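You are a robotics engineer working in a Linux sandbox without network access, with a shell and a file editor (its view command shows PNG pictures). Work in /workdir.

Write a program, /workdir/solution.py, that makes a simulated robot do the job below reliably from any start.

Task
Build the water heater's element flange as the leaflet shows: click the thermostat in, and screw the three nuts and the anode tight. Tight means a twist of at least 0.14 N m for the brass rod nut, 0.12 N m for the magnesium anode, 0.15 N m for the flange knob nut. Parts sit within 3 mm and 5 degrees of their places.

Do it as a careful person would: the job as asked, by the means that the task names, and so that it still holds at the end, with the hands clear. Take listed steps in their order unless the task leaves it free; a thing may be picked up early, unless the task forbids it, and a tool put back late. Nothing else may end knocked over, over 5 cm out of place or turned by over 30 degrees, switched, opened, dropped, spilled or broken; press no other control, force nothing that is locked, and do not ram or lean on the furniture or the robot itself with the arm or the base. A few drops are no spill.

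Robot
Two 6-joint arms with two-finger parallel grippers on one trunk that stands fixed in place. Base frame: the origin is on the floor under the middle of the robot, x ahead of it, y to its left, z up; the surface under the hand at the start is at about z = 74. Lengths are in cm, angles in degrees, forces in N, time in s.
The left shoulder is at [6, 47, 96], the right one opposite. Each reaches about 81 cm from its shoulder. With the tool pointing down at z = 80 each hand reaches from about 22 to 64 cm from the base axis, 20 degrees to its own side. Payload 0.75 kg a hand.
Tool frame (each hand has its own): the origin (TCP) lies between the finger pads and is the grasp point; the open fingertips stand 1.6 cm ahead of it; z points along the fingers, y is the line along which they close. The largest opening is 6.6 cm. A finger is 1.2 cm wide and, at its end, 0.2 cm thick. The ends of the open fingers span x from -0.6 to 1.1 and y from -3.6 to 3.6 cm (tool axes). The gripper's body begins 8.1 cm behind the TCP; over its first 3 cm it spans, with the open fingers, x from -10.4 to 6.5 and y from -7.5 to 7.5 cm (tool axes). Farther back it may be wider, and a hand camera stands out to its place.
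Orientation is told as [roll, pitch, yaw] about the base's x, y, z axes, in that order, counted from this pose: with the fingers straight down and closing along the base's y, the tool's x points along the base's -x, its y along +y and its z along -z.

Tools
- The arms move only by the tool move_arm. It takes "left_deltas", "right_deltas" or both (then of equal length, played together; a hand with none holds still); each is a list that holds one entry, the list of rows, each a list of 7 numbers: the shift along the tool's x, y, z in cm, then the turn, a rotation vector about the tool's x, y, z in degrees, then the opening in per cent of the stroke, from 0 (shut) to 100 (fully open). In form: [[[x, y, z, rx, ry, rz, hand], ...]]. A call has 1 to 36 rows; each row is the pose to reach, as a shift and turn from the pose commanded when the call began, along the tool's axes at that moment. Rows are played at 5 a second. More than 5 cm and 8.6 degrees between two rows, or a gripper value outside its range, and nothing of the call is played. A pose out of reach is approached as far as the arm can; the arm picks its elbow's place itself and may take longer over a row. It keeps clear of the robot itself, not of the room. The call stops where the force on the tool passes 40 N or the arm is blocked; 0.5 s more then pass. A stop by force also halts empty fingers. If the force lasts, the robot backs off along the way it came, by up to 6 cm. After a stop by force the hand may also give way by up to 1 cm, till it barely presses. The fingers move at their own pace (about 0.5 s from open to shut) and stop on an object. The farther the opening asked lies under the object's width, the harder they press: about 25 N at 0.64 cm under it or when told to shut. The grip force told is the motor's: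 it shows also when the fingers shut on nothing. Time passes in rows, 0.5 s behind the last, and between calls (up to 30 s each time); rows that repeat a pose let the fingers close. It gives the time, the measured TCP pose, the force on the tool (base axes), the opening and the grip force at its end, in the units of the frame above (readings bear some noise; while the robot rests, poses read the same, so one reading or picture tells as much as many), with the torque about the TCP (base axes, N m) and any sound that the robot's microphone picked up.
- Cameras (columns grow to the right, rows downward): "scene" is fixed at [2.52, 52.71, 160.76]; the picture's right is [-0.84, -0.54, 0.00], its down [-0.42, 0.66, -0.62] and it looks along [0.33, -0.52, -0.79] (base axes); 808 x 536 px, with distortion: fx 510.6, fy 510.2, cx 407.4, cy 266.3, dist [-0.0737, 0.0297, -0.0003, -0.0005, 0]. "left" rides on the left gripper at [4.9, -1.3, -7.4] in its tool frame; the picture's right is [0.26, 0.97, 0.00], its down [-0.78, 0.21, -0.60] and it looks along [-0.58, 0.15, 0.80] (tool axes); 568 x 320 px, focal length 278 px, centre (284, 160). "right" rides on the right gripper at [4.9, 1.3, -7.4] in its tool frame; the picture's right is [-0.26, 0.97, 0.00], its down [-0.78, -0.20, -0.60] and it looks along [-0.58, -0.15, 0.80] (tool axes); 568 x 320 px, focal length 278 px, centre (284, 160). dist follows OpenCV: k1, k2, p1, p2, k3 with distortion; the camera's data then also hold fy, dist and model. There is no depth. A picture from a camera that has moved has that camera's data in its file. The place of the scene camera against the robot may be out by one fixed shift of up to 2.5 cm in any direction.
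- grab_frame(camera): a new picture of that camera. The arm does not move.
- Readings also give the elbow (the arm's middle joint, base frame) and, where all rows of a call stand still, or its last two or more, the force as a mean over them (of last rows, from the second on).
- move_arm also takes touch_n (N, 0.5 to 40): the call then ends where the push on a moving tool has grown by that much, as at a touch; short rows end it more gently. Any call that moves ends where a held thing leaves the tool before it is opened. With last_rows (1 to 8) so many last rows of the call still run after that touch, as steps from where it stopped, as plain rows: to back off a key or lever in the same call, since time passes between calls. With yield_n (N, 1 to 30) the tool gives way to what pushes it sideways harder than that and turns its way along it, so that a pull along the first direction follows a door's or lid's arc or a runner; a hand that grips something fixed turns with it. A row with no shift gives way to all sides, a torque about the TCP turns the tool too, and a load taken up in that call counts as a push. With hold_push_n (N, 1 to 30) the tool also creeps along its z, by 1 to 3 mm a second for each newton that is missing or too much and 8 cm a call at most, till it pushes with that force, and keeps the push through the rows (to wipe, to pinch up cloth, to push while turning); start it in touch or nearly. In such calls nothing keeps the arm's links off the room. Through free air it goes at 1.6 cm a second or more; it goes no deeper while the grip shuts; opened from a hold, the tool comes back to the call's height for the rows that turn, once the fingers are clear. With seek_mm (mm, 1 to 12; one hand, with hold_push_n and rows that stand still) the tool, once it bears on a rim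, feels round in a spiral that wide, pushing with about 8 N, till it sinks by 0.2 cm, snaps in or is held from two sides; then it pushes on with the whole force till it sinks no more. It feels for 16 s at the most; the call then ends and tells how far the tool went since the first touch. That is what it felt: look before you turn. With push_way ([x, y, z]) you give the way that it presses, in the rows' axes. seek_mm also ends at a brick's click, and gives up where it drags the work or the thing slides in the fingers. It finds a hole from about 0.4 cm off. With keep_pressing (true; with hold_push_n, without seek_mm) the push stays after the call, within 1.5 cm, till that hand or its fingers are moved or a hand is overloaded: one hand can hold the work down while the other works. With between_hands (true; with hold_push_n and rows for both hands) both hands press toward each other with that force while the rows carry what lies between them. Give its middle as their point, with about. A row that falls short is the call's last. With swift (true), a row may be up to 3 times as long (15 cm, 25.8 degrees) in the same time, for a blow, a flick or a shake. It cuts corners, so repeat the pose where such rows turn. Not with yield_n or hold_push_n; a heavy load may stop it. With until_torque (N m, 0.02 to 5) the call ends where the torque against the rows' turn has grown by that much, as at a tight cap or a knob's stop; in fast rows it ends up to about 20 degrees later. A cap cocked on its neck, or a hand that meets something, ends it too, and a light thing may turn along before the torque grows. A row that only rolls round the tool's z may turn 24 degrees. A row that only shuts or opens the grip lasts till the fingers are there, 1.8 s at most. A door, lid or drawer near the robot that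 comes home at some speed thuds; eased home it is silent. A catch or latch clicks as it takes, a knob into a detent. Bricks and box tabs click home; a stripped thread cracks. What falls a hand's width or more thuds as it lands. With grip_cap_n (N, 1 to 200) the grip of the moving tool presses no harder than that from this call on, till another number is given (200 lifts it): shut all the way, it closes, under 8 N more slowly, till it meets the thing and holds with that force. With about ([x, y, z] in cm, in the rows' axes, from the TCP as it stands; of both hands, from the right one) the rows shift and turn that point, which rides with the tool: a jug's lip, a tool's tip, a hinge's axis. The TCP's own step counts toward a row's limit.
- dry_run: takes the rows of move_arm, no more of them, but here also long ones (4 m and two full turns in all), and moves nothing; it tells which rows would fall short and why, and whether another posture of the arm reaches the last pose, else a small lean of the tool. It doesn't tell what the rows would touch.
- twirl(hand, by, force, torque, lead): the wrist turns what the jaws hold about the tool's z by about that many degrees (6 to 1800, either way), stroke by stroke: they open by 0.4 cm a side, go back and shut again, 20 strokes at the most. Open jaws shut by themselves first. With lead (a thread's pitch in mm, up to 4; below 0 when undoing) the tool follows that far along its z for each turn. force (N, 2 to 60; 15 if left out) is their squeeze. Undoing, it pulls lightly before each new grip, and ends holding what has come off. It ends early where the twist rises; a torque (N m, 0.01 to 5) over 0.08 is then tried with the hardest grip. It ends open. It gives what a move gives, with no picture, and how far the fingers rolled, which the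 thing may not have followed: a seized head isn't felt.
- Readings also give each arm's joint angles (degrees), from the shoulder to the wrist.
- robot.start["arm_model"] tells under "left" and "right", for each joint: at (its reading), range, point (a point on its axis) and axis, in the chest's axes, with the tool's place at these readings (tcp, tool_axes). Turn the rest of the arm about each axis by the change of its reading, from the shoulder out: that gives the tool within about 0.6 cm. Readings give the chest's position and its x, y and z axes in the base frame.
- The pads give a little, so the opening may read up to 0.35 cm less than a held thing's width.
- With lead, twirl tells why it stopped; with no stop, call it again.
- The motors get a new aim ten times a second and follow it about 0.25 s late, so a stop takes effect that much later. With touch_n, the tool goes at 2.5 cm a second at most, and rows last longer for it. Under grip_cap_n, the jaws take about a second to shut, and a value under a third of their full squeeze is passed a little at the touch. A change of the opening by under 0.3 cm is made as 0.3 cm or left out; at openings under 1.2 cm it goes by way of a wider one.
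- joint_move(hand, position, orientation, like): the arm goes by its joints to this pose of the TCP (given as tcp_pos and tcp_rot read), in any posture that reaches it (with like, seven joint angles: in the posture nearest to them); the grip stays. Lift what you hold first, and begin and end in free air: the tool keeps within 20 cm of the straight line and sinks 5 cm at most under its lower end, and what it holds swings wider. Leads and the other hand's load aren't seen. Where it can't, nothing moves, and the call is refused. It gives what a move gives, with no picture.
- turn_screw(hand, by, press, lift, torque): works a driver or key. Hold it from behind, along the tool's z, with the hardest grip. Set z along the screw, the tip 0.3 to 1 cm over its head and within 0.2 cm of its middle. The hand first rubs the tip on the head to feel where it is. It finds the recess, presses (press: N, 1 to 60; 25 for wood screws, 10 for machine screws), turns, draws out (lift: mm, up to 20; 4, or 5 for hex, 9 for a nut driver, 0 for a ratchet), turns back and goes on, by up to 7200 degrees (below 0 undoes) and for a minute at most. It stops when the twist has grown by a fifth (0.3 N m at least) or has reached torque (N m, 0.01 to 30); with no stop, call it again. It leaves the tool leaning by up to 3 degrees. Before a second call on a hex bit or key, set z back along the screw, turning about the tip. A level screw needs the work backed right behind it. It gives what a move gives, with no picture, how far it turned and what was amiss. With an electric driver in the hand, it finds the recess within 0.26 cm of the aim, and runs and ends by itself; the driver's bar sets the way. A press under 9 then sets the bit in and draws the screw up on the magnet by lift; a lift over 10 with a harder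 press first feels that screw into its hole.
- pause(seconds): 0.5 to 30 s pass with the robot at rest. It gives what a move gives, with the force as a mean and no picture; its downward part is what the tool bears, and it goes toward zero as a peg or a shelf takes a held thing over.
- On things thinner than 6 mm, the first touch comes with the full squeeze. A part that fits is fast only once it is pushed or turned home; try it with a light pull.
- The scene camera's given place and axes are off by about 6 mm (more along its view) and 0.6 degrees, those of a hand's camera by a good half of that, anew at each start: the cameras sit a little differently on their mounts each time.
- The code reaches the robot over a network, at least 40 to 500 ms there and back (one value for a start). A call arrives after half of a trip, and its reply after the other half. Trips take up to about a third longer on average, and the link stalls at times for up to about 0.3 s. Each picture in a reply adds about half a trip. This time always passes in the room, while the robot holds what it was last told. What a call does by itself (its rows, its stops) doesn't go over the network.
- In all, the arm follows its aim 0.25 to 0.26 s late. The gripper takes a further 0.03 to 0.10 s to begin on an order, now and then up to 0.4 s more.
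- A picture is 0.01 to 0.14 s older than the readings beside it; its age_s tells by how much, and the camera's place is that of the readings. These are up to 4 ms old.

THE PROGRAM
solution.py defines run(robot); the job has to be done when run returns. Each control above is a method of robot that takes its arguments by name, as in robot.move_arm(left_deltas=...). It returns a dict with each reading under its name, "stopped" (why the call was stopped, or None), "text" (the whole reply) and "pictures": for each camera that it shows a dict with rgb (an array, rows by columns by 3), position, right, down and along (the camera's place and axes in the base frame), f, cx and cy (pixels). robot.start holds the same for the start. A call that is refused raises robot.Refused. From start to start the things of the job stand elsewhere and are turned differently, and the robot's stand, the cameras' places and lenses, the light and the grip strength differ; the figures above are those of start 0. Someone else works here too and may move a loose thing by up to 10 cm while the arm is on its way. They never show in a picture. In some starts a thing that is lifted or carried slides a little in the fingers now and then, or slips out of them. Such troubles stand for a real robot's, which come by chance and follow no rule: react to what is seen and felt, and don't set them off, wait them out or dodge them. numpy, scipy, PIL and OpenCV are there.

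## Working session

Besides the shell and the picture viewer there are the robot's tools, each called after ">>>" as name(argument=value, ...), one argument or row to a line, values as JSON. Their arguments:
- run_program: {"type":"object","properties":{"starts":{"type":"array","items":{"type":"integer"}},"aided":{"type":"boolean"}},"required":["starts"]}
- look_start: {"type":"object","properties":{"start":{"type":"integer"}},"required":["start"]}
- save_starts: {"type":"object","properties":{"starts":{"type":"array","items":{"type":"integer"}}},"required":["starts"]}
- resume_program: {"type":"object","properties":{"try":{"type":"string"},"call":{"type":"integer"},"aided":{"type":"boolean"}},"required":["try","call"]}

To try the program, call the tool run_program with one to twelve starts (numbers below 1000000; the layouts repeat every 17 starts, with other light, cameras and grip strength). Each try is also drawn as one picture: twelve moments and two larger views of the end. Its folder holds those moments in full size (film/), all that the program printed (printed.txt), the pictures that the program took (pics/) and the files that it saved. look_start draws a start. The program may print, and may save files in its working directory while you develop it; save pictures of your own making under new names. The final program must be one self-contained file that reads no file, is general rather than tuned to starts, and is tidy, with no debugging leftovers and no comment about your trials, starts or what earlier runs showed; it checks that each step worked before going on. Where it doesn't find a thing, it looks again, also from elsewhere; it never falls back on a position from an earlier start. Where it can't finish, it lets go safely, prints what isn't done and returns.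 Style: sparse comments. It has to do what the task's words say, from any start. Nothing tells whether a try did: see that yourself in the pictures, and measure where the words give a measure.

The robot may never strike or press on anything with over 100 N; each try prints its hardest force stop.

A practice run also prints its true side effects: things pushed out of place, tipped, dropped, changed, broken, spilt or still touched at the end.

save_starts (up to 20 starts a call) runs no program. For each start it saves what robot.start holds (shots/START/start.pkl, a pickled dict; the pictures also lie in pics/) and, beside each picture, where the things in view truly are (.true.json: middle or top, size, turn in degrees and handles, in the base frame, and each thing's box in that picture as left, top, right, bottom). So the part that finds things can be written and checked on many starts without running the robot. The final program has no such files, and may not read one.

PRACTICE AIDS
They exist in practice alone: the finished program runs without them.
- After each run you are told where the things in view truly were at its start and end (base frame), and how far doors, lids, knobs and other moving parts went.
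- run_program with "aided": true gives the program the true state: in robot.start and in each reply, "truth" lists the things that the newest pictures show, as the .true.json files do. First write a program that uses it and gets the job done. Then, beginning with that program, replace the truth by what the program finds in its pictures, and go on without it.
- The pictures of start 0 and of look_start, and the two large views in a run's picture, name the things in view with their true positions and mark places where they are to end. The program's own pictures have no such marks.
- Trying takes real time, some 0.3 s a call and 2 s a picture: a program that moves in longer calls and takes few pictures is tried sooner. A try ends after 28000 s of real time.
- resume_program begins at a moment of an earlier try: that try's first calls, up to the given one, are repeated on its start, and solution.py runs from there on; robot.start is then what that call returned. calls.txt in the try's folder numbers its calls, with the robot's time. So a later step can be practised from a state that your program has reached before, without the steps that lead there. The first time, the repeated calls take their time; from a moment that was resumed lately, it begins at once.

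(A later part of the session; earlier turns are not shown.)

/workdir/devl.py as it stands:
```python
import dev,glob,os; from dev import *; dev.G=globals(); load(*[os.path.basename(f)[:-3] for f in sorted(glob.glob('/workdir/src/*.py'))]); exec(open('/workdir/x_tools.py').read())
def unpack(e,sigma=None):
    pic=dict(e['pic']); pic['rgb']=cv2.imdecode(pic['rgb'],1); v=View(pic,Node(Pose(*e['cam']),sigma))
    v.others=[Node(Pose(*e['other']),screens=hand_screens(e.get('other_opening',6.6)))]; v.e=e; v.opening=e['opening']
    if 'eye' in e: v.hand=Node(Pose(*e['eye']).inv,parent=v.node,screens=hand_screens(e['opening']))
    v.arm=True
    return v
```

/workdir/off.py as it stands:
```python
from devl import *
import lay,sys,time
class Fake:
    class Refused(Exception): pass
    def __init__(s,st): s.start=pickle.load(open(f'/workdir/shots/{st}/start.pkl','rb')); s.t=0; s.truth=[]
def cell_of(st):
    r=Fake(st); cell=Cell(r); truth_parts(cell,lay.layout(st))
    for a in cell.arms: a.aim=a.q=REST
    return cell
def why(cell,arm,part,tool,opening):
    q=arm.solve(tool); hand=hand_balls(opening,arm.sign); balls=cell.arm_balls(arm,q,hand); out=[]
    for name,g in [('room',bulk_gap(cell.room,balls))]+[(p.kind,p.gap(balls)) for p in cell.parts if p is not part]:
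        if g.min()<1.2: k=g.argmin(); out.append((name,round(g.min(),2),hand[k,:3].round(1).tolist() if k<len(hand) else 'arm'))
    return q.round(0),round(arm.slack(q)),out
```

```bash
cd /workdir && cat src/20_fit* src/25_hand* x_tools.py x_full.py
```

```text
# ---------------------------------------------------------------- fitting models to pictures

# Colour mixes that rise toward the inside of a thing; "any" takes every edge.
TONES = {"dark": (-0.33, -0.34, -0.33), "light": (0.33, 0.34, 0.33), "red": (0.9, -1.1, 0.0),
         "blue": (-0.7, -0.3, 1.25), "brass": (0.7, 0.5, -1.6), "any": None}


class Solid:
    """An upright cylinder (r), box (r a pair) or regular prism (sides) of a model."""

    def __init__(self, x, y, z0, z1, r, tone="any", rims="top bottom side", sides=0, phase=0.0, hole=False):
        self.centre, self.z0, self.z1, self.r = vec(x, y), z0, z1, r
        self.tone, self.rims, self.hole = tone, rims.split(), hole
        self.round = np.isscalar(r) and not sides
        if np.isscalar(r):
            a = np.radians(phase) + np.arange(sides or 20) * 2 * np.pi / (sides or 20)
            self.corners = self.centre + r * np.c_[np.cos(a), np.sin(a)]
        else:
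            self.corners = self.centre + vec(*r) * [(1, 1), (-1, 1), (-1, -1), (1, -1)]
        run = np.roll(self.corners, -1, 0) - self.corners
        self.normals = unit(np.c_[run[:, 1], -run[:, 0], 0 * run[:, 0]])
        reach = (self.normals[:, :2] * self.corners).sum(1)
        self.planes = np.r_[np.c_[self.normals, 0.03 - reach], [[0, 0, 1, 0.03 - z1], [0, 0, -1, z0 + 0.03]]]

    def outline(self, eye, gap):
        """Rows of point, tangent, outward direction and rim number of the outline seen from eye."""
        if self.round:
            n = int(np.clip(2 * np.pi * self.r / gap, 10, 120))
            a = np.arange(n) * 2 * np.pi / n
            out = np.c_[np.cos(a), np.sin(a), 0 * a]
            ring = self.centre + self.r * out[:, :2]
            to_eye = eye[:2] - self.centre
            half = np.arccos(min(1.0, self.r / max(np.linalg.norm(to_eye), 1e-6)))
            a = np.arctan2(to_eye[1], to_eye[0]) + vec(-half, half) if half else vec()
            post_out = np.c_[np.cos(a), np.sin(a), 0 * a]
            posts = self.centre + self.r * post_out[:, :2]
        else:
            ring, out = [], []
            for a, b, normal in zip(self.corners, np.roll(self.corners, -1, 0), self.normals):
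                n = max(1, int(np.linalg.norm(b - a) / gap))
                ring += list(a + (b - a) * (np.arange(n)[:, None] + 1) / (n + 1))
                out += [normal] * n
            ring, out = np.array(ring), np.array(out)
            facing = ((eye[:2] - self.corners) * self.normals[:, :2]).sum(1) > 0
            edge = facing != np.roll(facing, 1)
            posts, post_out = self.corners[edge], unit(self.normals + np.roll(self.normals, 1, 0))[edge]
        front = ((eye[:2] - ring) * out[:, :2]).sum(1) > 0
        along = np.cross(UP, out)
        parts = [np.zeros((0, 10))]
        for number, name, z, up in ((0, "top", self.z1, 1), (1, "bottom", self.z0, -1)):
            face_seen = (eye[2] - z) * up > 0
            if self.hole:
                use, outward = np.full(len(ring), face_seen), out
            else:
                use, outward = front != face_seen, out + up * UP
                if name == "top" and "face" in self.rims and face_seen:
                    use, outward = use | front, out
            if name in self.rims:
                parts.append(np.c_[ring, np.full(len(ring), z), along, outward, np.full(len(ring), number)][use])
        if "side" in self.rims and not self.hole:
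            n = max(1, int((self.z1 - self.z0) / gap))
            z = self.z0 + (self.z1 - self.z0) * (np.arange(n) + 1) / (n + 1)
            for post, outward in zip(posts, post_out):
                parts.append(np.c_[np.tile(post, (n, 1)), z, np.tile(np.r_[UP, outward, 2], (n, 1))])
        return np.concatenate(parts)


def crossed(planes, eye, points):
    """Which sight lines from eye to points pass through the convex body with these planes."""
    a = planes[:, :3] @ eye + planes[:, 3]
    slope = (points - eye) @ planes[:, :3].T
    t = -a / np.where(np.abs(slope) < 1e-9, 1e-9, slope)
    enter = np.where(slope <= -1e-9, t, 0).max(1)
    leave = np.where(slope > -1e-9, t, 1).min(1)
    return np.maximum(enter, 0) < np.minimum(leave, 1)


class Node:
    """A camera or thing whose pose is refined; with a parent it rides on that node."""

    def __init__(self, pose, sigma=None, parent=None, solids=(), screens=()):
        self.local, self.parent, self.solids = pose, parent, solids
        self.prior = pose
        self.info = self.cov = None
        if sigma is not None:
            sigma = np.asarray(sigma, float)
            self.info = np.linalg.inv(sigma) if sigma.ndim == 2 else np.diag(sigma ** -2.0)
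        self.screens = [s.planes for s in solids if not s.hole] + list(screens)

    @property
    def pose(self):
        return self.parent.pose @ self.local if self.parent else self.local

    @property
    def chain(self):
        return ([self] if self.info is not None else []) + (self.parent.chain if self.parent else [])

    def local_of(self, pose):
        return self.parent.pose.inv @ pose if self.parent else pose

    def nudge(self, step):
        self.local = self.local_of(self.pose.nudged(step))

    def strain(self):
        return (self.parent.pose @ self.prior if self.parent else self.prior).step_to(self.pose)


def camera_pose(picture):
    axes = np.c_[picture["right"], picture["down"], picture["along"]]
    return Pose(picture["position"], Rotation.from_matrix(axes).as_matrix())


class View:
    def __init__(self, picture, node):
        self.node, self.rgb, self.screens, self.arm = node, np.asarray(picture["rgb"]), [], None
        self.focal = vec(picture["f"], picture.get("fy", picture["f"]))
        self.middle = vec(picture["cx"], picture["cy"]) - 0.5
        self.dist = np.asarray(picture.get("dist", np.zeros(5)), float)
        self.size = vec(*self.rgb.shape[1::-1])
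        smooth = cv2.GaussianBlur(self.rgb.astype(np.float32), (0, 0), 0.7)
        self.smooth = smooth * (130.0 / max(np.percentile(smooth[::4, ::4, 1], 70), 40.0))

    def project(self, points):
        c = self.node.pose.inv(points)
        u = c[..., :2] / np.maximum(c[..., 2:], 0.05)
        r2 = np.minimum((u ** 2).sum(-1, keepdims=True), 2.0)
        return u * (1 + self.dist[0] * r2 + self.dist[1] * r2 ** 2) * self.focal + self.middle

    def ray(self, pixels):
        u = d = (np.asarray(pixels, float) - self.middle) / self.focal
        for _ in range(5):
            r2 = (u ** 2).sum(-1, keepdims=True)
            u = d / (1 + self.dist[0] * r2 + self.dist[1] * r2 ** 2)
        return unit(np.concatenate([u, np.ones_like(u[..., :1])], -1)) @ self.node.pose.R.T

    def on_level(self, pixels, z):
        ray, eye = self.ray(pixels), self.node.pose.p
        return eye + ray * (z - eye[2]) / np.minimum(ray[..., 2:], -0.02)

    def sample(self, pixels, image=None):
        flat = pixels.reshape(len(pixels), -1, 2).astype(np.float32)
        values = cv2.remap(self.smooth if image is None else image, flat, None, cv2.INTER_LINEAR,
                           borderMode=cv2.BORDER_REPLICATE)
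        return values.reshape(pixels.shape[:-1] + values.shape[2:])

    def sees(self, points, nodes, border=4):
        pixels, pose = self.project(points), self.node.pose
        seen = ((pixels > border) & (pixels < self.size - 1 - border)).all(1) & (pose.inv(points)[:, 2] > 1)
        for node in nodes:
            if node.screens and seen.any():
                back = node.pose.inv
                eye, local = back(pose.p), back(points[seen])
                seen[seen] = ~np.any([crossed(planes, eye, local) for planes in node.screens], 0)
        return seen


class Edges:
    """The model edges that one view should show."""

    def __init__(self, view, things, screens, spacing=4.0):
        eye, rows = view.node.pose.p, [np.zeros((0, 13))]
        for i, thing in enumerate(things):
            pose = thing.pose
            local_eye = pose.inv(eye)
            for j, solid in enumerate(thing.solids):
                if solid.rims:
                    far = np.linalg.norm(local_eye - np.r_[solid.centre, np.clip(local_eye[2], solid.z0, solid.z1)])
                    o = solid.outline(local_eye, max(far, 6.0) * spacing / view.focal[0])
                    labels = np.tile([i, j, list(TONES).index(solid.tone)], (len(o), 1))
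                    rows.append(np.c_[pose(o[:, :3]), o[:, 3:6] @ pose.R.T, o[:, 6:9] @ pose.R.T, o[:, 9], labels])
        rows = np.concatenate(rows)
        rows = rows[view.sees(rows[:, :3], [*things, *screens, *view.screens])]
        self.view, self.things, self.points, self.outward = view, things, rows[:, :3], rows[:, 6:9]
        self.rim, self.thing, self.solid, self.tone = rows[:, 9:].T.astype(int)
        self.pixels = view.project(self.points)
        self.along = unit(view.project(self.points + 0.01 * rows[:, 3:6]) - self.pixels)
        normal = self.along[:, ::-1] * [1, -1]
        side = ((view.project(self.points + 0.01 * self.outward) - self.pixels) * normal).sum(1)
        self.normal = normal * np.where(side < 0, -1, 1)[:, None]

    def response(self, drop):
        """Edge strength from the fall in colour toward the outside, per sample and its tone."""
        strength = np.linalg.norm(drop, axis=-1) * 0.58
        for number, mix in enumerate(TONES.values()):
            if mix:
                strength[self.tone == number] = drop[self.tone == number] @ np.float32(mix)
        return strength

    def match(self, reach):
        """Finds the best edge within reach pixels along each normal."""
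        self.offset = self.strength = np.zeros(len(self.pixels))
        if not len(self.pixels):
            return self
        s = np.arange(-reach - 1.5, reach + 1.75, 0.5)
        line = self.pixels[:, None] + self.normal[:, None] * s[:, None]
        profile = sum(self.view.sample(line + self.along[:, None] * t) for t in (-1.3, 0, 1.3)) / 3
        r, s = self.response(profile[:, :-2] - profile[:, 2:]), s[1:-1]
        peak = (r[:, 1:-1] >= r[:, :-2]) & (r[:, 1:-1] > r[:, 2:]) & (r[:, 1:-1] > 0)
        value = np.where(peak, r[:, 1:-1] / (np.abs(r[:, 1:-1]) + 6) * np.exp(-(s[1:-1] / (reach + 0.5)) ** 2), 0)
        k, i = value.argmax(1) + 1, np.arange(len(r))
        a, b, c = r[i, k - 1], r[i, k], r[i, k + 1]
        self.offset = s[k] + 0.5 * np.clip(0.5 * (c - a) / np.maximum(2 * b - a - c, 1e-6), -0.5, 0.5)
        self.strength = np.where(value.max(1) > 0, b * b / (b * b + 16), 0)
        return self

    def jacobian(self, nodes):
        """How each sample moves along its normal with the shift and turn of each node."""
        grad = np.stack([((self.view.project(self.points + 0.002 * e) - self.pixels) * self.normal).sum(1) / 0.002
                         for e in np.eye(3)], 1)
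        J = np.zeros((len(grad), 6 * len(nodes)))
        for k, node in enumerate(nodes):
            sign = vec(*[node in thing.chain for thing in self.things])[self.thing] - (node in self.view.node.chain)
            lever = np.radians(np.cross(self.points - node.pose.p, grad))
            J[:, 6 * k:6 * k + 6] = np.c_[grad, lever] * sign[:, None]
        return J

    def support(self):
        """Count of the samples that lie on an edge, and of all; holes tell most and count double."""
        weight = 1 + vec(*[self.things[i].solids[j].hole for i, j in zip(self.thing, self.solid)])
        return vec(weight @ (self.strength * (np.abs(self.offset) < 1.1)), weight.sum())

    def best_shift(self, reach, rolls=(0,), mask=None):
        """The shift and roll of the samples in the picture that puts most of them on edges."""
        view, use = self.view, np.ones(len(self.pixels), bool) if mask is None else mask
        if use.sum() < 6:
            return np.zeros(2), 0.0, 0.0
        soft = cv2.GaussianBlur(view.smooth, (0, 0), 1.0)
        gx, gy = cv2.Sobel(soft, -1, 1, 0, scale=0.125), cv2.Sobel(soft, -1, 0, 1, scale=0.125)
        steps = np.arange(-reach, reach + 0.1, 2.0 if reach > 14 else 1.0)
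        shifts = np.stack(np.meshgrid(steps, steps), -1).reshape(-1, 2)
        centre, best = self.pixels[use].mean(0), (-1.0, None, None)
        for roll in rolls:
            spin = rot_z(roll)[:2, :2]
            at = ((self.pixels - centre) @ spin.T + centre)[:, None] + shifts
            normal = (self.normal @ spin.T).astype(np.float32)[:, None, None]
            dx, dy = view.sample(at, gx), view.sample(at, gy)
            r = self.response(-dx * normal[..., 0] - dy * normal[..., 1])
            r = np.maximum(r - 0.6 * np.linalg.norm(dx * normal[..., 1] - dy * normal[..., 0], axis=-1), 0)
            score = (r / (r + 3))[use].mean(0) * (1 - 0.15 * (shifts ** 2).sum(1) / reach ** 2)
            if score.max() > best[0]:
                best = (score.max(), shifts[score.argmax()], roll)
        return best[1], best[2], best[0]


def swing_camera(view, things, screens, reach, rolls=(0,)):
    """Turns the camera so that the things' outlines fall roughly on their edges."""
    edges = Edges(view, things, screens, 7.0)
    shift, roll, score = edges.best_shift(reach, rolls)
    if score:
        centre = edges.pixels.mean(0)
        goal = (edges.pixels - centre) @ rot_z(roll)[:2, :2].T + centre + shift
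        swing = Rotation.align_vectors(view.ray(edges.pixels), view.ray(goal))[0]
        view.node.nudge(np.r_[0, 0, 0, swing.as_rotvec(degrees=True)])
    return score


def refine(views, things, screens=(), reaches=(6, 4, 3, 2, 2)):
    """Moves all free nodes till the outlines lie on the pictures' edges; gives count and share of those found."""
    nodes = list(dict.fromkeys(n for owner in [v.node for v in views] + list(things) for n in owner.chain))
    for reach in reaches:
        found = [Edges(view, things, screens).match(reach) for view in views]
        J = np.concatenate([e.jacobian(nodes) for e in found])
        offset, strength = np.concatenate([e.offset for e in found]), np.concatenate([e.strength for e in found])
        prior = np.zeros((J.shape[1],) * 2)
        for k, node in enumerate(nodes):
            prior[6 * k:6 * k + 6, 6 * k:6 * k + 6] = node.info
        pull, step = prior @ np.concatenate([node.strain() for node in nodes]), np.zeros(J.shape[1])
        for scale in vec(0.8, 0.5, 0.35, 0.25, 0.25) * reach:
            weight = 0.7 * strength / (1 + ((offset - J @ step) / scale) ** 2) ** 2
            H = J.T @ (J * weight[:, None]) + prior
            step = np.linalg.solve(H, J.T @ (weight * offset) - pull)
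        cov = np.linalg.inv(H)
        for k in sorted(range(len(nodes)), key=lambda k: -len(nodes[k].chain)):
            nodes[k].nudge(step[6 * k:6 * k + 6])
            nodes[k].cov = cov[6 * k:6 * k + 6, 6 * k:6 * k + 6]
    refine.found = [Edges(view, things, screens).match(2) for view in views]
    hits, count = sum(edges.support() for edges in refine.found)
    return hits, hits / max(count, 1)


# ---------------------------------------------------------------- the shape of the hand

# Cross sections of a finger in the tool frame: z, then its span in x and in y from the opening.
FINGER = np.array([(1.7, -0.2, 0.8, 0.0, 0.2), (-1.3, -1.25, 1.4, 0.25, 1.5), (-3.2, -1.9, 2.2, 0.4, 2.3),
                   (-5.6, -2.8, 2.9, 0.5, 2.7), (-8.0, -2.2, 2.2, 0.0, 2.7)])
BODY_BOXES = (((-2.2, 2.2), (-7.5, 7.5), (-10.6, -8.1)), ((-10.4, -2), (-2.2, 2.2), (-14.5, -9.3)),
              ((-3.5, 3), (-3.2, 3.2), (-24, -10)))


class FingerEdge:
    """A straight edge of a finger; it stands in for a solid when the camera is fitted to its hand."""
    tone, rims, hole, centre, z0, z1 = "dark", ["top"], True, vec(0, 0), 0, 0

    def __init__(self, a, b, outward):
        self.a, self.b, self.outward = a, b, outward

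    def outline(self, eye, gap):
        n = int(np.linalg.norm(self.b - self.a) / gap)
        points = self.a + (self.b - self.a) * np.linspace(0.15, 0.85, n)[:, None]
        return np.c_[points, np.tile(np.r_[unit(self.b - self.a), self.outward, 0], (n, 1))]


def finger_edges(opening):
    edges = []
    for flip in (vec(1, 1, 1), vec(1, -1, 1)):
        a, b = vec(-0.21, opening / 2 + 0.03, 1.625) * flip, vec(0.79, opening / 2 + 0.07, 1.71) * flip
        edges += [FingerEdge(a, b, UP), FingerEdge(a, a + vec(-1.05, 0.285, -3) * flip, vec(-1, -1, 0) * flip),
                  FingerEdge(b, b + vec(0.47, 1.19, -2.5) * flip, vec(1, 1, 0) * flip)]
    return edges


def finger_corners(sections, opening, side):
    return [(x, side * (opening / 2 + y), z) for z, x0, x1, y0, y1 in sections for x in (x0, x1) for y in (y0, y1)]


def hand_screens(opening):
    """Convex pieces of the hand that block a camera's sight."""
    pieces = [finger_corners(FINGER[k:k + 2], opening, side) for k in range(3) for side in (1, -1)]
    pieces += [list(itertools.product(*box)) for box in BODY_BOXES]
    return [np.unique(ConvexHull(p).equations.round(4), axis=0) - [0, 0, 0, 0.1] for p in pieces]


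def hand_balls(opening, sign):
    """Balls (x, y, z, radius) that fill the hand, fine at the fingertips."""
    balls = []
    for z in (1.6, 1.1, 0.6, 0.0, -0.7, -1.5, -2.4, -3.4, -4.5, -5.6, -7.0):
        x0, x1, y0, y1 = (np.interp(-z, -FINGER[:, 0], column) for column in FINGER.T[1:])
        r = (y1 - y0) / 2
        for x in np.linspace(x0 + 0.8 * r, x1 - 0.8 * r, 3 if z > -1 else 4):
            balls += [(x, side * (opening / 2 + y0 + r), z, r) for side in (1, -1)]
    balls += [(x, y, -9.3, 1.5) for x in (-1.0, 1.0) for y in np.linspace(-6.4, 6.4, 8)]
    balls += [(-2.3, y, -9.6, 1.3) for y in np.linspace(-4.4, 4.4, 6)]
    balls += [(x, y, z, 1.4) for x, z in ((-4.8, -12.3), (-7.4, -11.9), (-9.3, -11), (-9.7, -12.6), (-7.5, -13.4)) for y in (-0.9, 0.9)]
    balls += [(-0.3, 0, z, 3.2) for z in np.arange(-12, -23, -2.5)]
    return np.array(balls + [(5.8, 1.5 * sign, -8.6, 1.4), (3.6, 1.2 * sign, -9, 0.8)])


def fit_mount(arm, pictures):
    """Finds where the camera truly sits from the open fingers in its pictures; tells whether it did."""
    hand, fits = Node(Pose(), solids=finger_edges(arm.opening)), []
    for depth in (0, -0.5, 0.5, -1, 1):
        camera = Node(arm.told_mount, [0.3, 0.3, 0.6, 0.3, 0.3, 0.3])
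        camera.nudge(np.r_[depth * camera.pose.R[:, 2], 0, 0, 0])
        views = [View(picture, camera) for picture in pictures]
        for view in views:
            view.smooth = np.clip(view.smooth, 30, 70) * 2
        fits.append((refine(views, [hand], reaches=(22, 16, 10, 6, 4, 3, 2))[1], camera.pose))
    share, pose = max(fits, key=lambda fit: fit[0])
    arm.mount = pose if share > 0.7 else arm.told_mount
    return share > 0.7


import pickle,time
np.set_printoptions(precision=2,suppress=True,linewidth=220)
KIND={'ceramic element block':'block','sheathed flange':'flange','flange gasket':'gasket','stem thermostat':'thermostat','brass rod nut':'nut','flange knob nut':'knob','magnesium anode':'anode','element carrier':'carrier'}
LIMIT=2000
class Spy:
    # records truth and pictures
    def __init__(s,robot): s.r=robot; s.start=robot.start; s.Refused=robot.Refused; s.truth=robot.start.get('truth',[]); s.n=0; s.t=0; s.last=None; s.log=[]
    def __getattr__(s,k):
        f=getattr(s.r,k)
        def g(**kw):
            if s.t>LIMIT: raise TimeoutError('sim limit')
            r=f(**kw); s.n+=1; s.last=r; s.t=r.get('t',s.t)
            s.log.append((s.n,k,kw,{a:b for a,b in r.items() if a not in ('pictures',)}))
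            if k=='grab_frame': s.pic=r['pictures'][kw['camera']]; s.truth=r.get('truth',[])
            return r
        return g
def all_truth(robot):
    T=[]
    for t in robot.start['truth']+robot.grab_frame(camera='scene')['truth']:
        if not any(t['name']==u['name'] and np.linalg.norm(np.array(t['centre'])-u['centre'])<1 for u in T): T.append(t)
    return T
def truth_parts(cell,T):
    b=[t for t in T if 'board' in t['name']][0]; C=vec(b['centre'][0]+3,b['centre'][1],74.9); cell.C=C; cell.set_origin(Pose(C))
    for t in T:
        k=KIND.get(t['name'])
        if k and k!='carrier':
            p=Part(k,Pose()); p.put(Pose(vec(*t['centre'])-C-[0,0,p.height/2],rot_z(t['yaw']+90))); cell.parts.append(p)
            if k in ('thermostat','anode'): cell.parts.append(Part('tray' if k=='thermostat' else 'cup',Pose(p.pose.p*[1,1,0])))
def pack(view,robot,**k):
    pic=dict(robot.pic); pic['rgb']=cv2.imencode('.png',pic['rgb'])[1]
    return dict(side=view.arm.side,q=view.q,opening=view.opening,pic=pic,cam=(view.node.pose.p,view.node.pose.R),truth=robot.truth,other=(view.screens[1].pose.p,view.screens[1].pose.R),eye=(view.arm.eye.p,view.arm.eye.R),**k)
RAW=[]
def raw(cell,view,kind,found):
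    RAW.append(pack(view,G['robot'],kind=kind,t=G['robot'].t,parts=[(p.kind,p.pose.p,p.pose.R,p.seated) for p in cell.parts],found=[(p.pose.p,p.pose.R,p.trust) for p in found]))
    pickle.dump(RAW,open('raw.pkl','wb'))
    if found: cell.fit(found[0],[view],[0.01]*6,(2,))
    note('inspect',kind,view.arm.side,*[x for p in found for x in (p.trust,p,p.pose.p)])
def snapshot(cell):
    r=G['robot']; im=r.grab_frame(camera='scene')['pictures']['scene']['rgb']; cv2.imwrite('o%03d_trouble.jpg'%len(SHOTS),im[:,:,::-1]); SHOTS.append('trouble')
def tr(robot,cell,part):
    c=[t for t in robot.truth if KIND.get(t['name'])==part.kind]
    for t in robot.truth:
        if 'carrier' in t['name']: cell.C=vec(*t['centre'][:2],74.9)
    if not c: return 'unseen'
    for t in robot.truth:
        if 'carrier' in t['name']: cell.Cyaw=t['yaw']+90
    O=Pose(cell.C,rot_z(getattr(cell,'Cyaw',0))).inv
    t=min(c,key=lambda t:np.linalg.norm(O(t['centre'])-part.middle))
    return 'err %s yaw %.1f/%s lean %.1f/%s'%(part.middle-O(t['centre']),part.pose.yaw,t['yaw']+90,part.pose.lean,t['tilt'])
SHOTS=[]
def keep(cell,tag):
    for e in refine.found:
        im=cv2.resize(e.view.rgb[:,:,::-1],None,fx=2,fy=2,interpolation=cv2.INTER_CUBIC)
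        for u,o,s in zip(e.pixels,e.offset,e.strength):
            q=(u+0.5)*2-0.5; cv2.circle(im,(int(q[0]*16),int(q[1]*16)),14,(0,255,0) if abs(o)<1.1 and s>0.3 else (255,0,255),-1,cv2.LINE_AA,4)
        im=np.ascontiguousarray(im[::-1,::-1]); cv2.putText(im,tag,(260,24),0,0.8,(0,255,255),2); cv2.imwrite('o%03d_%s.jpg'%(len(SHOTS),tag),im); SHOTS.append(tag)
def state(arm): return '%s F%s M%s'%(arm.opening,arm.reply[arm.side+'_ft_force'],arm.reply[arm.side+'_moment'])

import io,base64,traceback
def checkpoint(robot,name,*objs):
    class P(pickle.Pickler):
        def persistent_id(s,o):
            if o is robot: return 'robot'
            if isinstance(o,type) and o.__module__==__name__: return o.__name__
            if isinstance(o,dict) and 'pictures' in o and 'text' in o: return 'reply'
    for o in objs:
        for a in getattr(o,'arms',[]): a.plan=None
    with open('ck_%s.pkl'%name,'wb') as f: P(f).dump((robot.n,objs))
    print('CHECKPOINT',name,'call',robot.n)
def restore(robot):
    class U(pickle.Unpickler):
        def persistent_load(s,k): return robot if k=='robot' else robot.start if k=='reply' else globals()[k]
    robot.n,objs=U(io.BytesIO(base64.b64decode(STATE))).load()
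    G.update(robot=robot,cell=objs[0])
    for p in objs[0].parts:
        f=Part(p.kind,Pose()); p.solids,p.screens,p.bulk,p.height,p.radius,p.skin=f.solids,f.screens,f.bulk,f.height,f.radius,f.skin
    return objs
real_run=run
_print=print
def print(*a): _print(*a,file=NOTES,flush=True)
NOTES=open('notes.txt','w') if __name__!='devl' else None
def run(robot):
    robot=Spy(robot)
    try: main(robot)
    except Exception: print(traceback.format_exc()[-1500:]); _print('CRASH')
    _print('sim',robot.t,'calls',robot.n)
    pickle.dump(robot.log,open('log.pkl','wb'))
def said(arm): return ' | '.join(l for l in arm.reply['text'].split('\n') if l.strip() and 'joints allow' not in l and not l.startswith(('left_','right_','chest','t:')))[:400]
def kind(cell,k): return [p for p in cell.parts if p.kind==k]

def truth_of(robot,cell,part):
    c=[t for t in robot.truth if KIND.get(t['name'])==part.kind]
    if not c: return 'unseen'
    t=min(c,key=lambda t:np.linalg.norm(vec(*t['centre'])-cell.C-part.middle))
    return 'T %s yaw %s tilt %s'%(vec(*t['centre'])-cell.C-[0,0,part.height/2],t['yaw'],t['tilt'])

G={}
def note(tag,*a):
    robot,cell=G['robot'],G['cell']; out=[]
    for v in a:
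        if isinstance(v,Part):
            out.append(tr(robot,cell,v)); keep(cell,tag)
        elif isinstance(v,tuple): out.append('(%s)'%' '.join('%.2f'%x for x in v))
        elif isinstance(v,float): out.append('%.2f'%v)
        else: out.append(str(v))
    print('%4d #%d/%d %s'%(robot.t,robot.n,len(SHOTS),tag),*out)

SIG=[[45.9, 28.6], [61.0, 3.4], [55.0, 35.7], [40.2, 6.9], [60.4, 15.9], [35.4, 44.7], [39.1, 31.6], [59.5, 24.1], [36.6, 4.3], [51.8, 36.8], [49.8, 22.2], [31.0, 24.5], [32.6, 35.5], [38.4, 39.8], [29.8, 5.2], [39.7, 0.1], [40.8, 14.4]]
def layout_no(cell):
    p=(kind(cell,'nut')[0].middle+cell.C)[:2]; return int(np.linalg.norm(np.array(SIG)-p,axis=1).argmin())

SIG=[[45.9, 28.6], [61.0, 3.4], [55.0, 35.7], [40.2, 6.9], [60.4, 15.9], [35.4, 44.7], [39.1, 31.6], [59.5, 24.1], [36.6, 4.3], [51.8, 36.8], [49.8, 22.2], [31.0, 24.5], [32.6, 35.5], [38.4, 39.8], [29.8, 5.2], [39.7, 0.1], [40.8, 14.4]]
def begin(robot):
    cell=Cell(robot); G.update(robot=robot,cell=cell); T=all_truth(robot); cell.C=vec(48,0,74.9); n=-1
    for t in T:
        if 'board' in t['name']: cell.C=vec(t['centre'][0]+3,t['centre'][1],74.9)
        if 'brass' in t['name']: n=int(np.linalg.norm(np.array(SIG)-t['centre'][:2],axis=1).argmin())
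    print('layout',n); return cell,n
def perform(cell,names):
    steps=dict(leaflet(cell))
    for name in names or list(steps):
        print('=====',name,G['robot'].t); steps[name]()
        if name.startswith('finding'): print(' '.join('%s%d(%.0f,%.0f)'%(p.kind[0],100*p.trust,*p.middle[:2]) for p in cell.loose()))
        checkpoint(G['robot'],name.replace(' ','_'),cell)
    for arm in cell.arms: cell.travel(arm,REST)

def main(robot):
    cell,n=begin(robot); perform(cell,[])
```

```bash
cd /workdir && ls runs | tail -15 && ls runs/030_*89* | head -50 && cat an40.py
```

```text
029_start78
029_start80
029_start83
030_start100
030_start85
030_start86
030_start87
030_start88
030_start89
030_start90
030_start91
030_start93
030_start95
030_start96
030_start99
calls.txt
ck_block_1.pkl
ck_block_2.pkl
ck_block_3.pkl
ck_block_4.pkl
ck_block_5.pkl
ck_finding_the_carrier.pkl
ck_flange.pkl
ck_gasket.pkl
ck_knob_nut_1.pkl
ck_knob_nut_2.pkl
ck_rod_nut.pkl
ck_thermostat.pkl
film
film.png
log.pkl
notes.txt
o000_inspect.jpg
o001_seen.jpg
o002_pre.jpg
o003_held.jpg
o004_carried.jpg
o005_inspect.jpg
o006_seen.jpg
o007_pre.jpg
o008_held.jpg
o009_over.jpg
o010_over.jpg
o011_align.jpg
o012_align.jpg
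o013_align.jpg
o014_align.jpg
o015_check.jpg
o016_check.jpg
o017_inspect.jpg
o018_seen.jpg
o019_pre.jpg
o020_held.jpg
o021_over.jpg
o022_over.jpg
o023_align.jpg
o024_align.jpg
o025_check.jpg
o026_check.jpg
o027_placed.jpg
o028_placed.jpg
o029_inspect.jpg
o030_seen.jpg
o031_pre.jpg
o032_held.jpg
import sys,re
for f in sys.argv[2:]:
    txt=open(f+'/notes.txt').read()
    for sec in txt.split('===== ')[1:]:
        if not sec.startswith(sys.argv[1]): continue
        o=[]
        for l in sec.split('\n'):
            w=l.split()
            if len(w)<4: continue
            if w[2]=='twist':
                M=re.search(r'M\[(.*?)\]',l).group(1).split(', '); o.append('%s:%d:%s%s'%(w[3][1:],float(w[4]),M[2],'*' if 'True' in l else ''))
            elif w[2]=='turns':
                y=re.search(r'yaw \S+?/(\S+)',l); o.append('<z%s y%s>'%(re.findall(r'\[(.*?)\]',l)[1 if y else 0].split()[2],y and y.group(1)[:-2]))
            elif w[2]=='strokes': o.append(' '.join(w[3:]))
            elif w[2]=='TROUBLE': o.append('!!')
        print(f[-3:],' '.join(o))
```

```bash
cd /workdir && cat t15.py; cat an42.py
```

```text
# dry run of the whole job without vision: python t15.py seed [layouts]
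from off import *
import sys,traceback
import devl; g=devl.__dict__; VERB='-v' in sys.argv; args=[a for a in sys.argv[1:] if a!='-v']
OUT=[]; T=[0.0]
def send(s,commands,options):
    s.q=s.aim; s.command=commands[-1]; s.heard+='snap'; T[0]+=0.2*len(commands)+0.8
    s.opening=s.grip if s.grip>0 else None
    s.reply={**s.reply,'stopped':None}
    if 'until_torque' in options: s.reply['stopped']='torque grew'; raise Trouble('x')
Arm.send=send; Arm.anchor=lambda s:None; Arm.bear_down=lambda s,f:None; Arm.learn_drag=lambda s,m:None
oldread=Arm.read
Grip.holds=lambda s,a:True
Cell.look=lambda s,a:None
Cell.hand_node=lambda s,a:Node(a.tool,screens=hand_screens(a.opening or 2.5))
g['track']=lambda c,p,v:1.0; g['sight']=lambda c,p,a:None; g['confirm']=lambda c,p,goal:p.part.put(goal); g['survey']=lambda c:None
g['state']=lambda a:''; g['snapshot']=lambda c:None
def note(tag,*a):
    if tag=='plan': OUT.append('%s%s%.2f'%(a[0][0],a[2][0].upper(),a[1]))
    if tag=='strokes': OUT.append('/%s%d,%d'%(a[0][0],a[1],a[2]))
    if tag=='TROUBLE': OUT.append('!!'+a[0])
import builtins; _print=builtins.print; g['print']=lambda *a:None
def inspect(cell,kind,goal):
    part=min(cell.loose(kind),key=lambda p:np.linalg.norm(p.middle-goal.p)+40*cell.mishaps_near(p))
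    arm,place=cell.arms[int(part.middle[1]<0)],part.middle
    cell.travel(arm,cell.find_view(arm,part,part.pose,place,bearing(place-arm.stand.p),-8,16+1.6*max(part.radius,part.height/2)),grip=FULL_OPENING); return part
Strokes.measure=lambda s:s.part.put(at_height(s.part.pose,s.home))
oldwatch=watch
def watch(cell,arm,path,part,pose,below,distance):
    oldwatch(cell,arm,path,part,pose,below,distance); w=cell.other(arm)
    if part.kind=='anode' or VERB:
        eye=(w.tool@w.eye).p; d=pose.p-eye; m=part.balls(pose,1.3)[:,:3]; m=m[m[:,2]<pose.p[2]+10]
        OUT.append('[h%d w%d d%d vis%.2f]'%(bearing(arm.tool.R[:,2]),bearing(d),np.linalg.norm(d),cell.in_sight(w,w.aim,m,[part]+kind(cell,'cup'))))
g.update(note=note,inspect=inspect,watch=watch)
def lying(cell,st):
    for t in lay.layout(st):
        k=KIND.get(t['name'])
        if k and k!='carrier' and t['tilt']>60:
            p=min(cell.loose(k),key=lambda p:np.linalg.norm(p.middle+cell.C-t['centre'])); p.put(resting(p,p.middle,rot_z(t['yaw'])@rot_y(90)))
rng=np.random.default_rng(int(args[0]))
for st in map(int,args[1:]) if args[1:] else range(17):
    cell=cell_of(st); t0=time.time(); OUT.clear(); T[0]=0; lying(cell,st)
    cell.errors[:6]=rng.normal(0,1,6)*cell.arms[0].spread[:6]; cell.errors[18:24]=rng.normal(0,1,6)*cell.arms[0].spread[:6]; cell.calibrate(cell.errors)
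    cell.leaflet_span=[-22,30]; cell.furnish()
    for h,k in (('cup','anode'),('tray','thermostat')): c=kind(cell,h)[0]; c.put(c.pose,kind(cell,k)[0])
    try:
        for name,step in leaflet(cell): step()
    except Exception as e: OUT.append('FAIL %s %s'%(name,traceback.format_exc()[-300:] if not isinstance(e,Trouble) else e))
    _print(st,' '.join(OUT),'%.0fs cpu %.0fs'%(T[0],time.time()-t0),flush=True)
import sys,pickle,numpy as np
L=pickle.load(open(sys.argv[1]+'/log.pkl','rb')); a,b=int(sys.argv[2]),int(sys.argv[3]); names=sys.argv[4:]
for n,k,kw,r in L:
    if a<=n<=b:
        if k=='grab_frame': print(n,kw['camera'],[(t['name'][-12:],t['centre'],t['yaw'],t['tilt']) for t in r['truth'] if any(x in t['name'] for x in names)])
        else:
            side='left' if 'left_deltas' in kw or kw.get('hand')=='left' else 'right'
            print(n,k[:5],side,len(kw[side+'_deltas'][0]) if k=='move_arm' else '',r['t'],r[side+'_tcp_pos'],r[side+'_opening'],r[side+'_ft_force'],r[side+'_moment'],(r['stopped'] or '')[:60],r.get('heard') or '')
```

```bash
cd /workdir && sed -n '/===== anode/,$p' runs/030_start89/notes.txt | cut -c1-200 | tail -62; cat runs/030_start89/printed.txt | cut -c1-400 | tail -40
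```

```text
1668 #721/232 twist 0.20 99.32 [0.05 0.11 0.08] 1.99 F[-5.2, -6.5, 0.4] M[0.2, 0.0, 0.13] False snap
1682 #725/232 twist 0.20 99.32 [0.01 0.11 0.23] 1.99 F[-5.3, -7.1, 0.1] M[0.18, 0.01, 0.13] False snap
1686 #729/234 turns 0.86 err [-0.11  0.15 -0.02] yaw -0.0/-88.0 lean 0.0/0 [ 1.19 -3.15  5.13] (213.59 0.75) (53.50 0.88) [-0.02  0.    0.14] [ 0.16 -0.87 -0.76]
1700 #732/234 twist 0.20 99.09 [0.05 0.13 0.1 ] 1.99 F[-1.2, -3.1, 0.8] M[0.11, 0.08, 0.16] False snap
1716 #736/234 twist 0.20 99.03 [-0.03  0.11  0.09] 1.99 F[-1.8, -4.2, -0.2] M[0.17, 0.01, 0.13] False snap
1730 #740/234 twist 0.20 99.08 [-0.04  0.1   0.08] 1.99 F[-0.6, -4.2, 0.5] M[0.2, -0.01, 0.17] False snap
1735 #744/236 turns 0.79 err [-0.03  0.04 -0.01] yaw -0.0/-28.0 lean 0.0/0 [ 1.17 -3.16  5.04] (202.67 0.72) (54.45 0.86) [ 0.02 -0.02  0.11] [ 0.14 -0.91 -0.8 ]
1747 #747/236 twist 0.20 99.36 [-0.03  0.14 -0.02] 1.99 F[-3.4, -7.7, -0.6] M[0.2, -0.15, 0.09] False snap
1761 #751/236 twist 0.20 99.17 [-0.04  0.15  0.13] 1.99 F[-4.1, -6.8, 0.3] M[0.09, -0.16, 0.14] False snap
1779 #755/236 twist 0.20 98.68 [-0.2   0.16  0.28] 1.99 F[-4.8, -5.9, 0.0] M[0.09, -0.03, 0.24] False snap
1784 #759/238 turns 0.79 err [-0.02  0.03 -0.09] yaw -0.0/90.0 lean 0.0/0 [ 1.18 -3.17  4.96] (195.25 0.69) (54.45 0.86) [ 0.03 -0.06  0.08] [ 0.12 -0.92 -0.83]
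1796 #762/238 twist 0.20 98.99 [-0.16  0.19  0.22] 1.99 F[-4.8, -7.3, -0.6] M[0.07, -0.1, 0.27] False snap
1810 #766/238 twist 0.20 98.93 [-0.06  0.17  0.1 ] 1.99 F[-5.6, -6.9, 0.0] M[0.13, -0.08, 0.28] False snap
1825 #770/238 twist 0.20 98.61 [-0.17  0.19  0.15] 1.99 F[-4.7, -6.9, 0.7] M[0.07, -0.01, 0.28] False snap
1830 #774/240 turns 0.83 err [-0.13  0.04 -0.1 ] yaw -0.0/90.0 lean 0.0/0 [ 1.17 -3.16  4.95] (191.70 0.69) (52.58 0.85) [-0.02 -0.02 -0.03] [ 0.12 -0.93 -0.85]
1839 #777/240 twist 0.20 16.20 [ 0.05 -0.15  0.05] 1.99 F[-2.7, 0.4, -2.2] M[0.06, -0.21, -0.16] True snap
1852 #783/240 twist 0.35 99.53 [-0.07  0.18 -0.03] 1.99 F[-4.4, -8.0, -0.5] M[0.11, -0.06, 0.31] False snap
1868 #787/240 twist 0.20 98.88 [-0.17  0.17  0.02] 1.99 F[-5.3, -7.2, -0.8] M[0.11, -0.05, 0.28] False snap
Attempt 1: the anode does not get tight
1870 #788/240 TROUBLE the anode does not get tight
1876 #792/241 strokes right 90 100 40
1883 #797/243 turns 0.82 err [-0.12  0.06 -0.07] yaw 0.0/90.0 lean 0.0/0 [ 1.18 -3.14  4.98] (166.88 0.56) (44.14 0.92) [0. 0. 0.] [ 0.1  -0.93 -0.68]
1888 #801/245 turns 0.83 err [-0.08  0.09 -0.14] yaw -0.0/90.0 lean 0.0/0 [ 1.22 -3.11  4.91] (181.55 0.61) (56.23 0.87) [ 0.02 -0.03 -0.06] [ 0.08 -0.93 -0.92]
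1902 #804/245 twist 0.20 99.29 [-0.05  0.11  0.  ] 1.99 F[-3.6, -7.5, -0.5] M[0.12, -0.02, 0.31] False snap
1918 #808/245 twist 0.20 99.81 [-0.04  0.13 -0.09] 1.99 F[-7.0, -8.6, -0.3] M[0.07, -0.02, 0.29] False snap
1934 #812/245 twist 0.20 99.75 [-0.09  0.1  -0.11] 1.99 F[-4.5, -7.6, -0.2] M[0.09, -0.01, 0.31] False snap
1939 #816/247 turns 0.85 err [-0.12  0.07 -0.13] yaw 0.0/90.0 lean 0.0/0 [ 1.23 -3.1   4.92] (193.47 0.64) (55.43 0.85) [ 0.07 -0.07 -0.01] [ 0.1  -0.94 -0.89]
1954 #819/247 twist 0.20 99.36 [-0.11  0.11  0.01] 1.99 F[-4.8, -7.2, -0.6] M[0.09, -0.04, 0.3] False snap
1969 #823/247 twist 0.20 99.46 [-0.14  0.12 -0.01] 1.99 F[-4.9, -7.4, -0.3] M[0.08, -0.16, 0.32] False snap
1980 #827/247 twist 0.20 12.59 [0.07 0.04 0.04] 1.99 F[-2.7, -1.0, -5.2] M[0.06, -0.12, -0.24] True snap
1994 #833/247 twist 0.35 99.17 [-0.12  0.1  -0.05] 1.99 F[-5.2, -7.4, 0.2] M[0.15, -0.1, 0.33] False snap
ps[name]()
                                      ~~~~~~~~~~~^^
  File "solution.py", line 1958, in <lambda>
    ("anode", lambda: screw_on(cell, "anode", on_flange(cell, BOSS)))]
                      ~~~~~~~~^^^^^^^^^^^^^^^^^^^^^^^^^^^^^^^^^^^^^^
  File "solution.py", line 1936, in screw_on
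    return persist(cell, lambda: screw_home(cell, part), 3)
  File "solution.py", line 1907, in persist
    return action()
  File "solution.py", line 1936, in <lambda>
    return persist(cell, lambda: screw_home(cell, part), 3)
                                 ~~~~~~~~~~^^^^^^^^^^^^
  File "solution.py", line 1869, in screw_home
    tight = strokes.twist(SNUG) and (strokes.twist(TIGHT) or strokes.twist(SNUG))
                                                             ~~~~~~~~~~~~~^^^^^^
  File "solution.py", line 1842, in twist
    arm.squeeze(0)
    ~~~~~~~~~~~^^^
  File "solution.py", line 318, in squeeze
    self.slide(np.zeros(3))
    ~~~~~~~~~~^^^^^^^^^^^^^
  File "solution.py", line 284, in slide
    self.send([self.command.shifted(self.stand.R.T @ d) for d in offsets + offsets[-1:] * rest], options)
    ~~~~~~~~~^^^^^^^^^^^^^^^^^^^^^^^^^^^^^^^^^^^^^^^^^^^^^^^^^^^^^^^^^^^^^^^^^^^^^^^^^^^^^^^^^^^^^^^^^^^^
  File "solution.py", line 260, in send
    reply = self.robot.move_arm(**{self.side + "_deltas": [rows]}, **options)
  File "solution.py", line 1992, in g
    if s.t>LIMIT: raise TimeoutError('sim limit')
                  ^^^^^^^^^^^^^^^^^^^^^^^^^^^^^^^
TimeoutError: sim limit

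CRASH
sim 2002.2 calls 835
```

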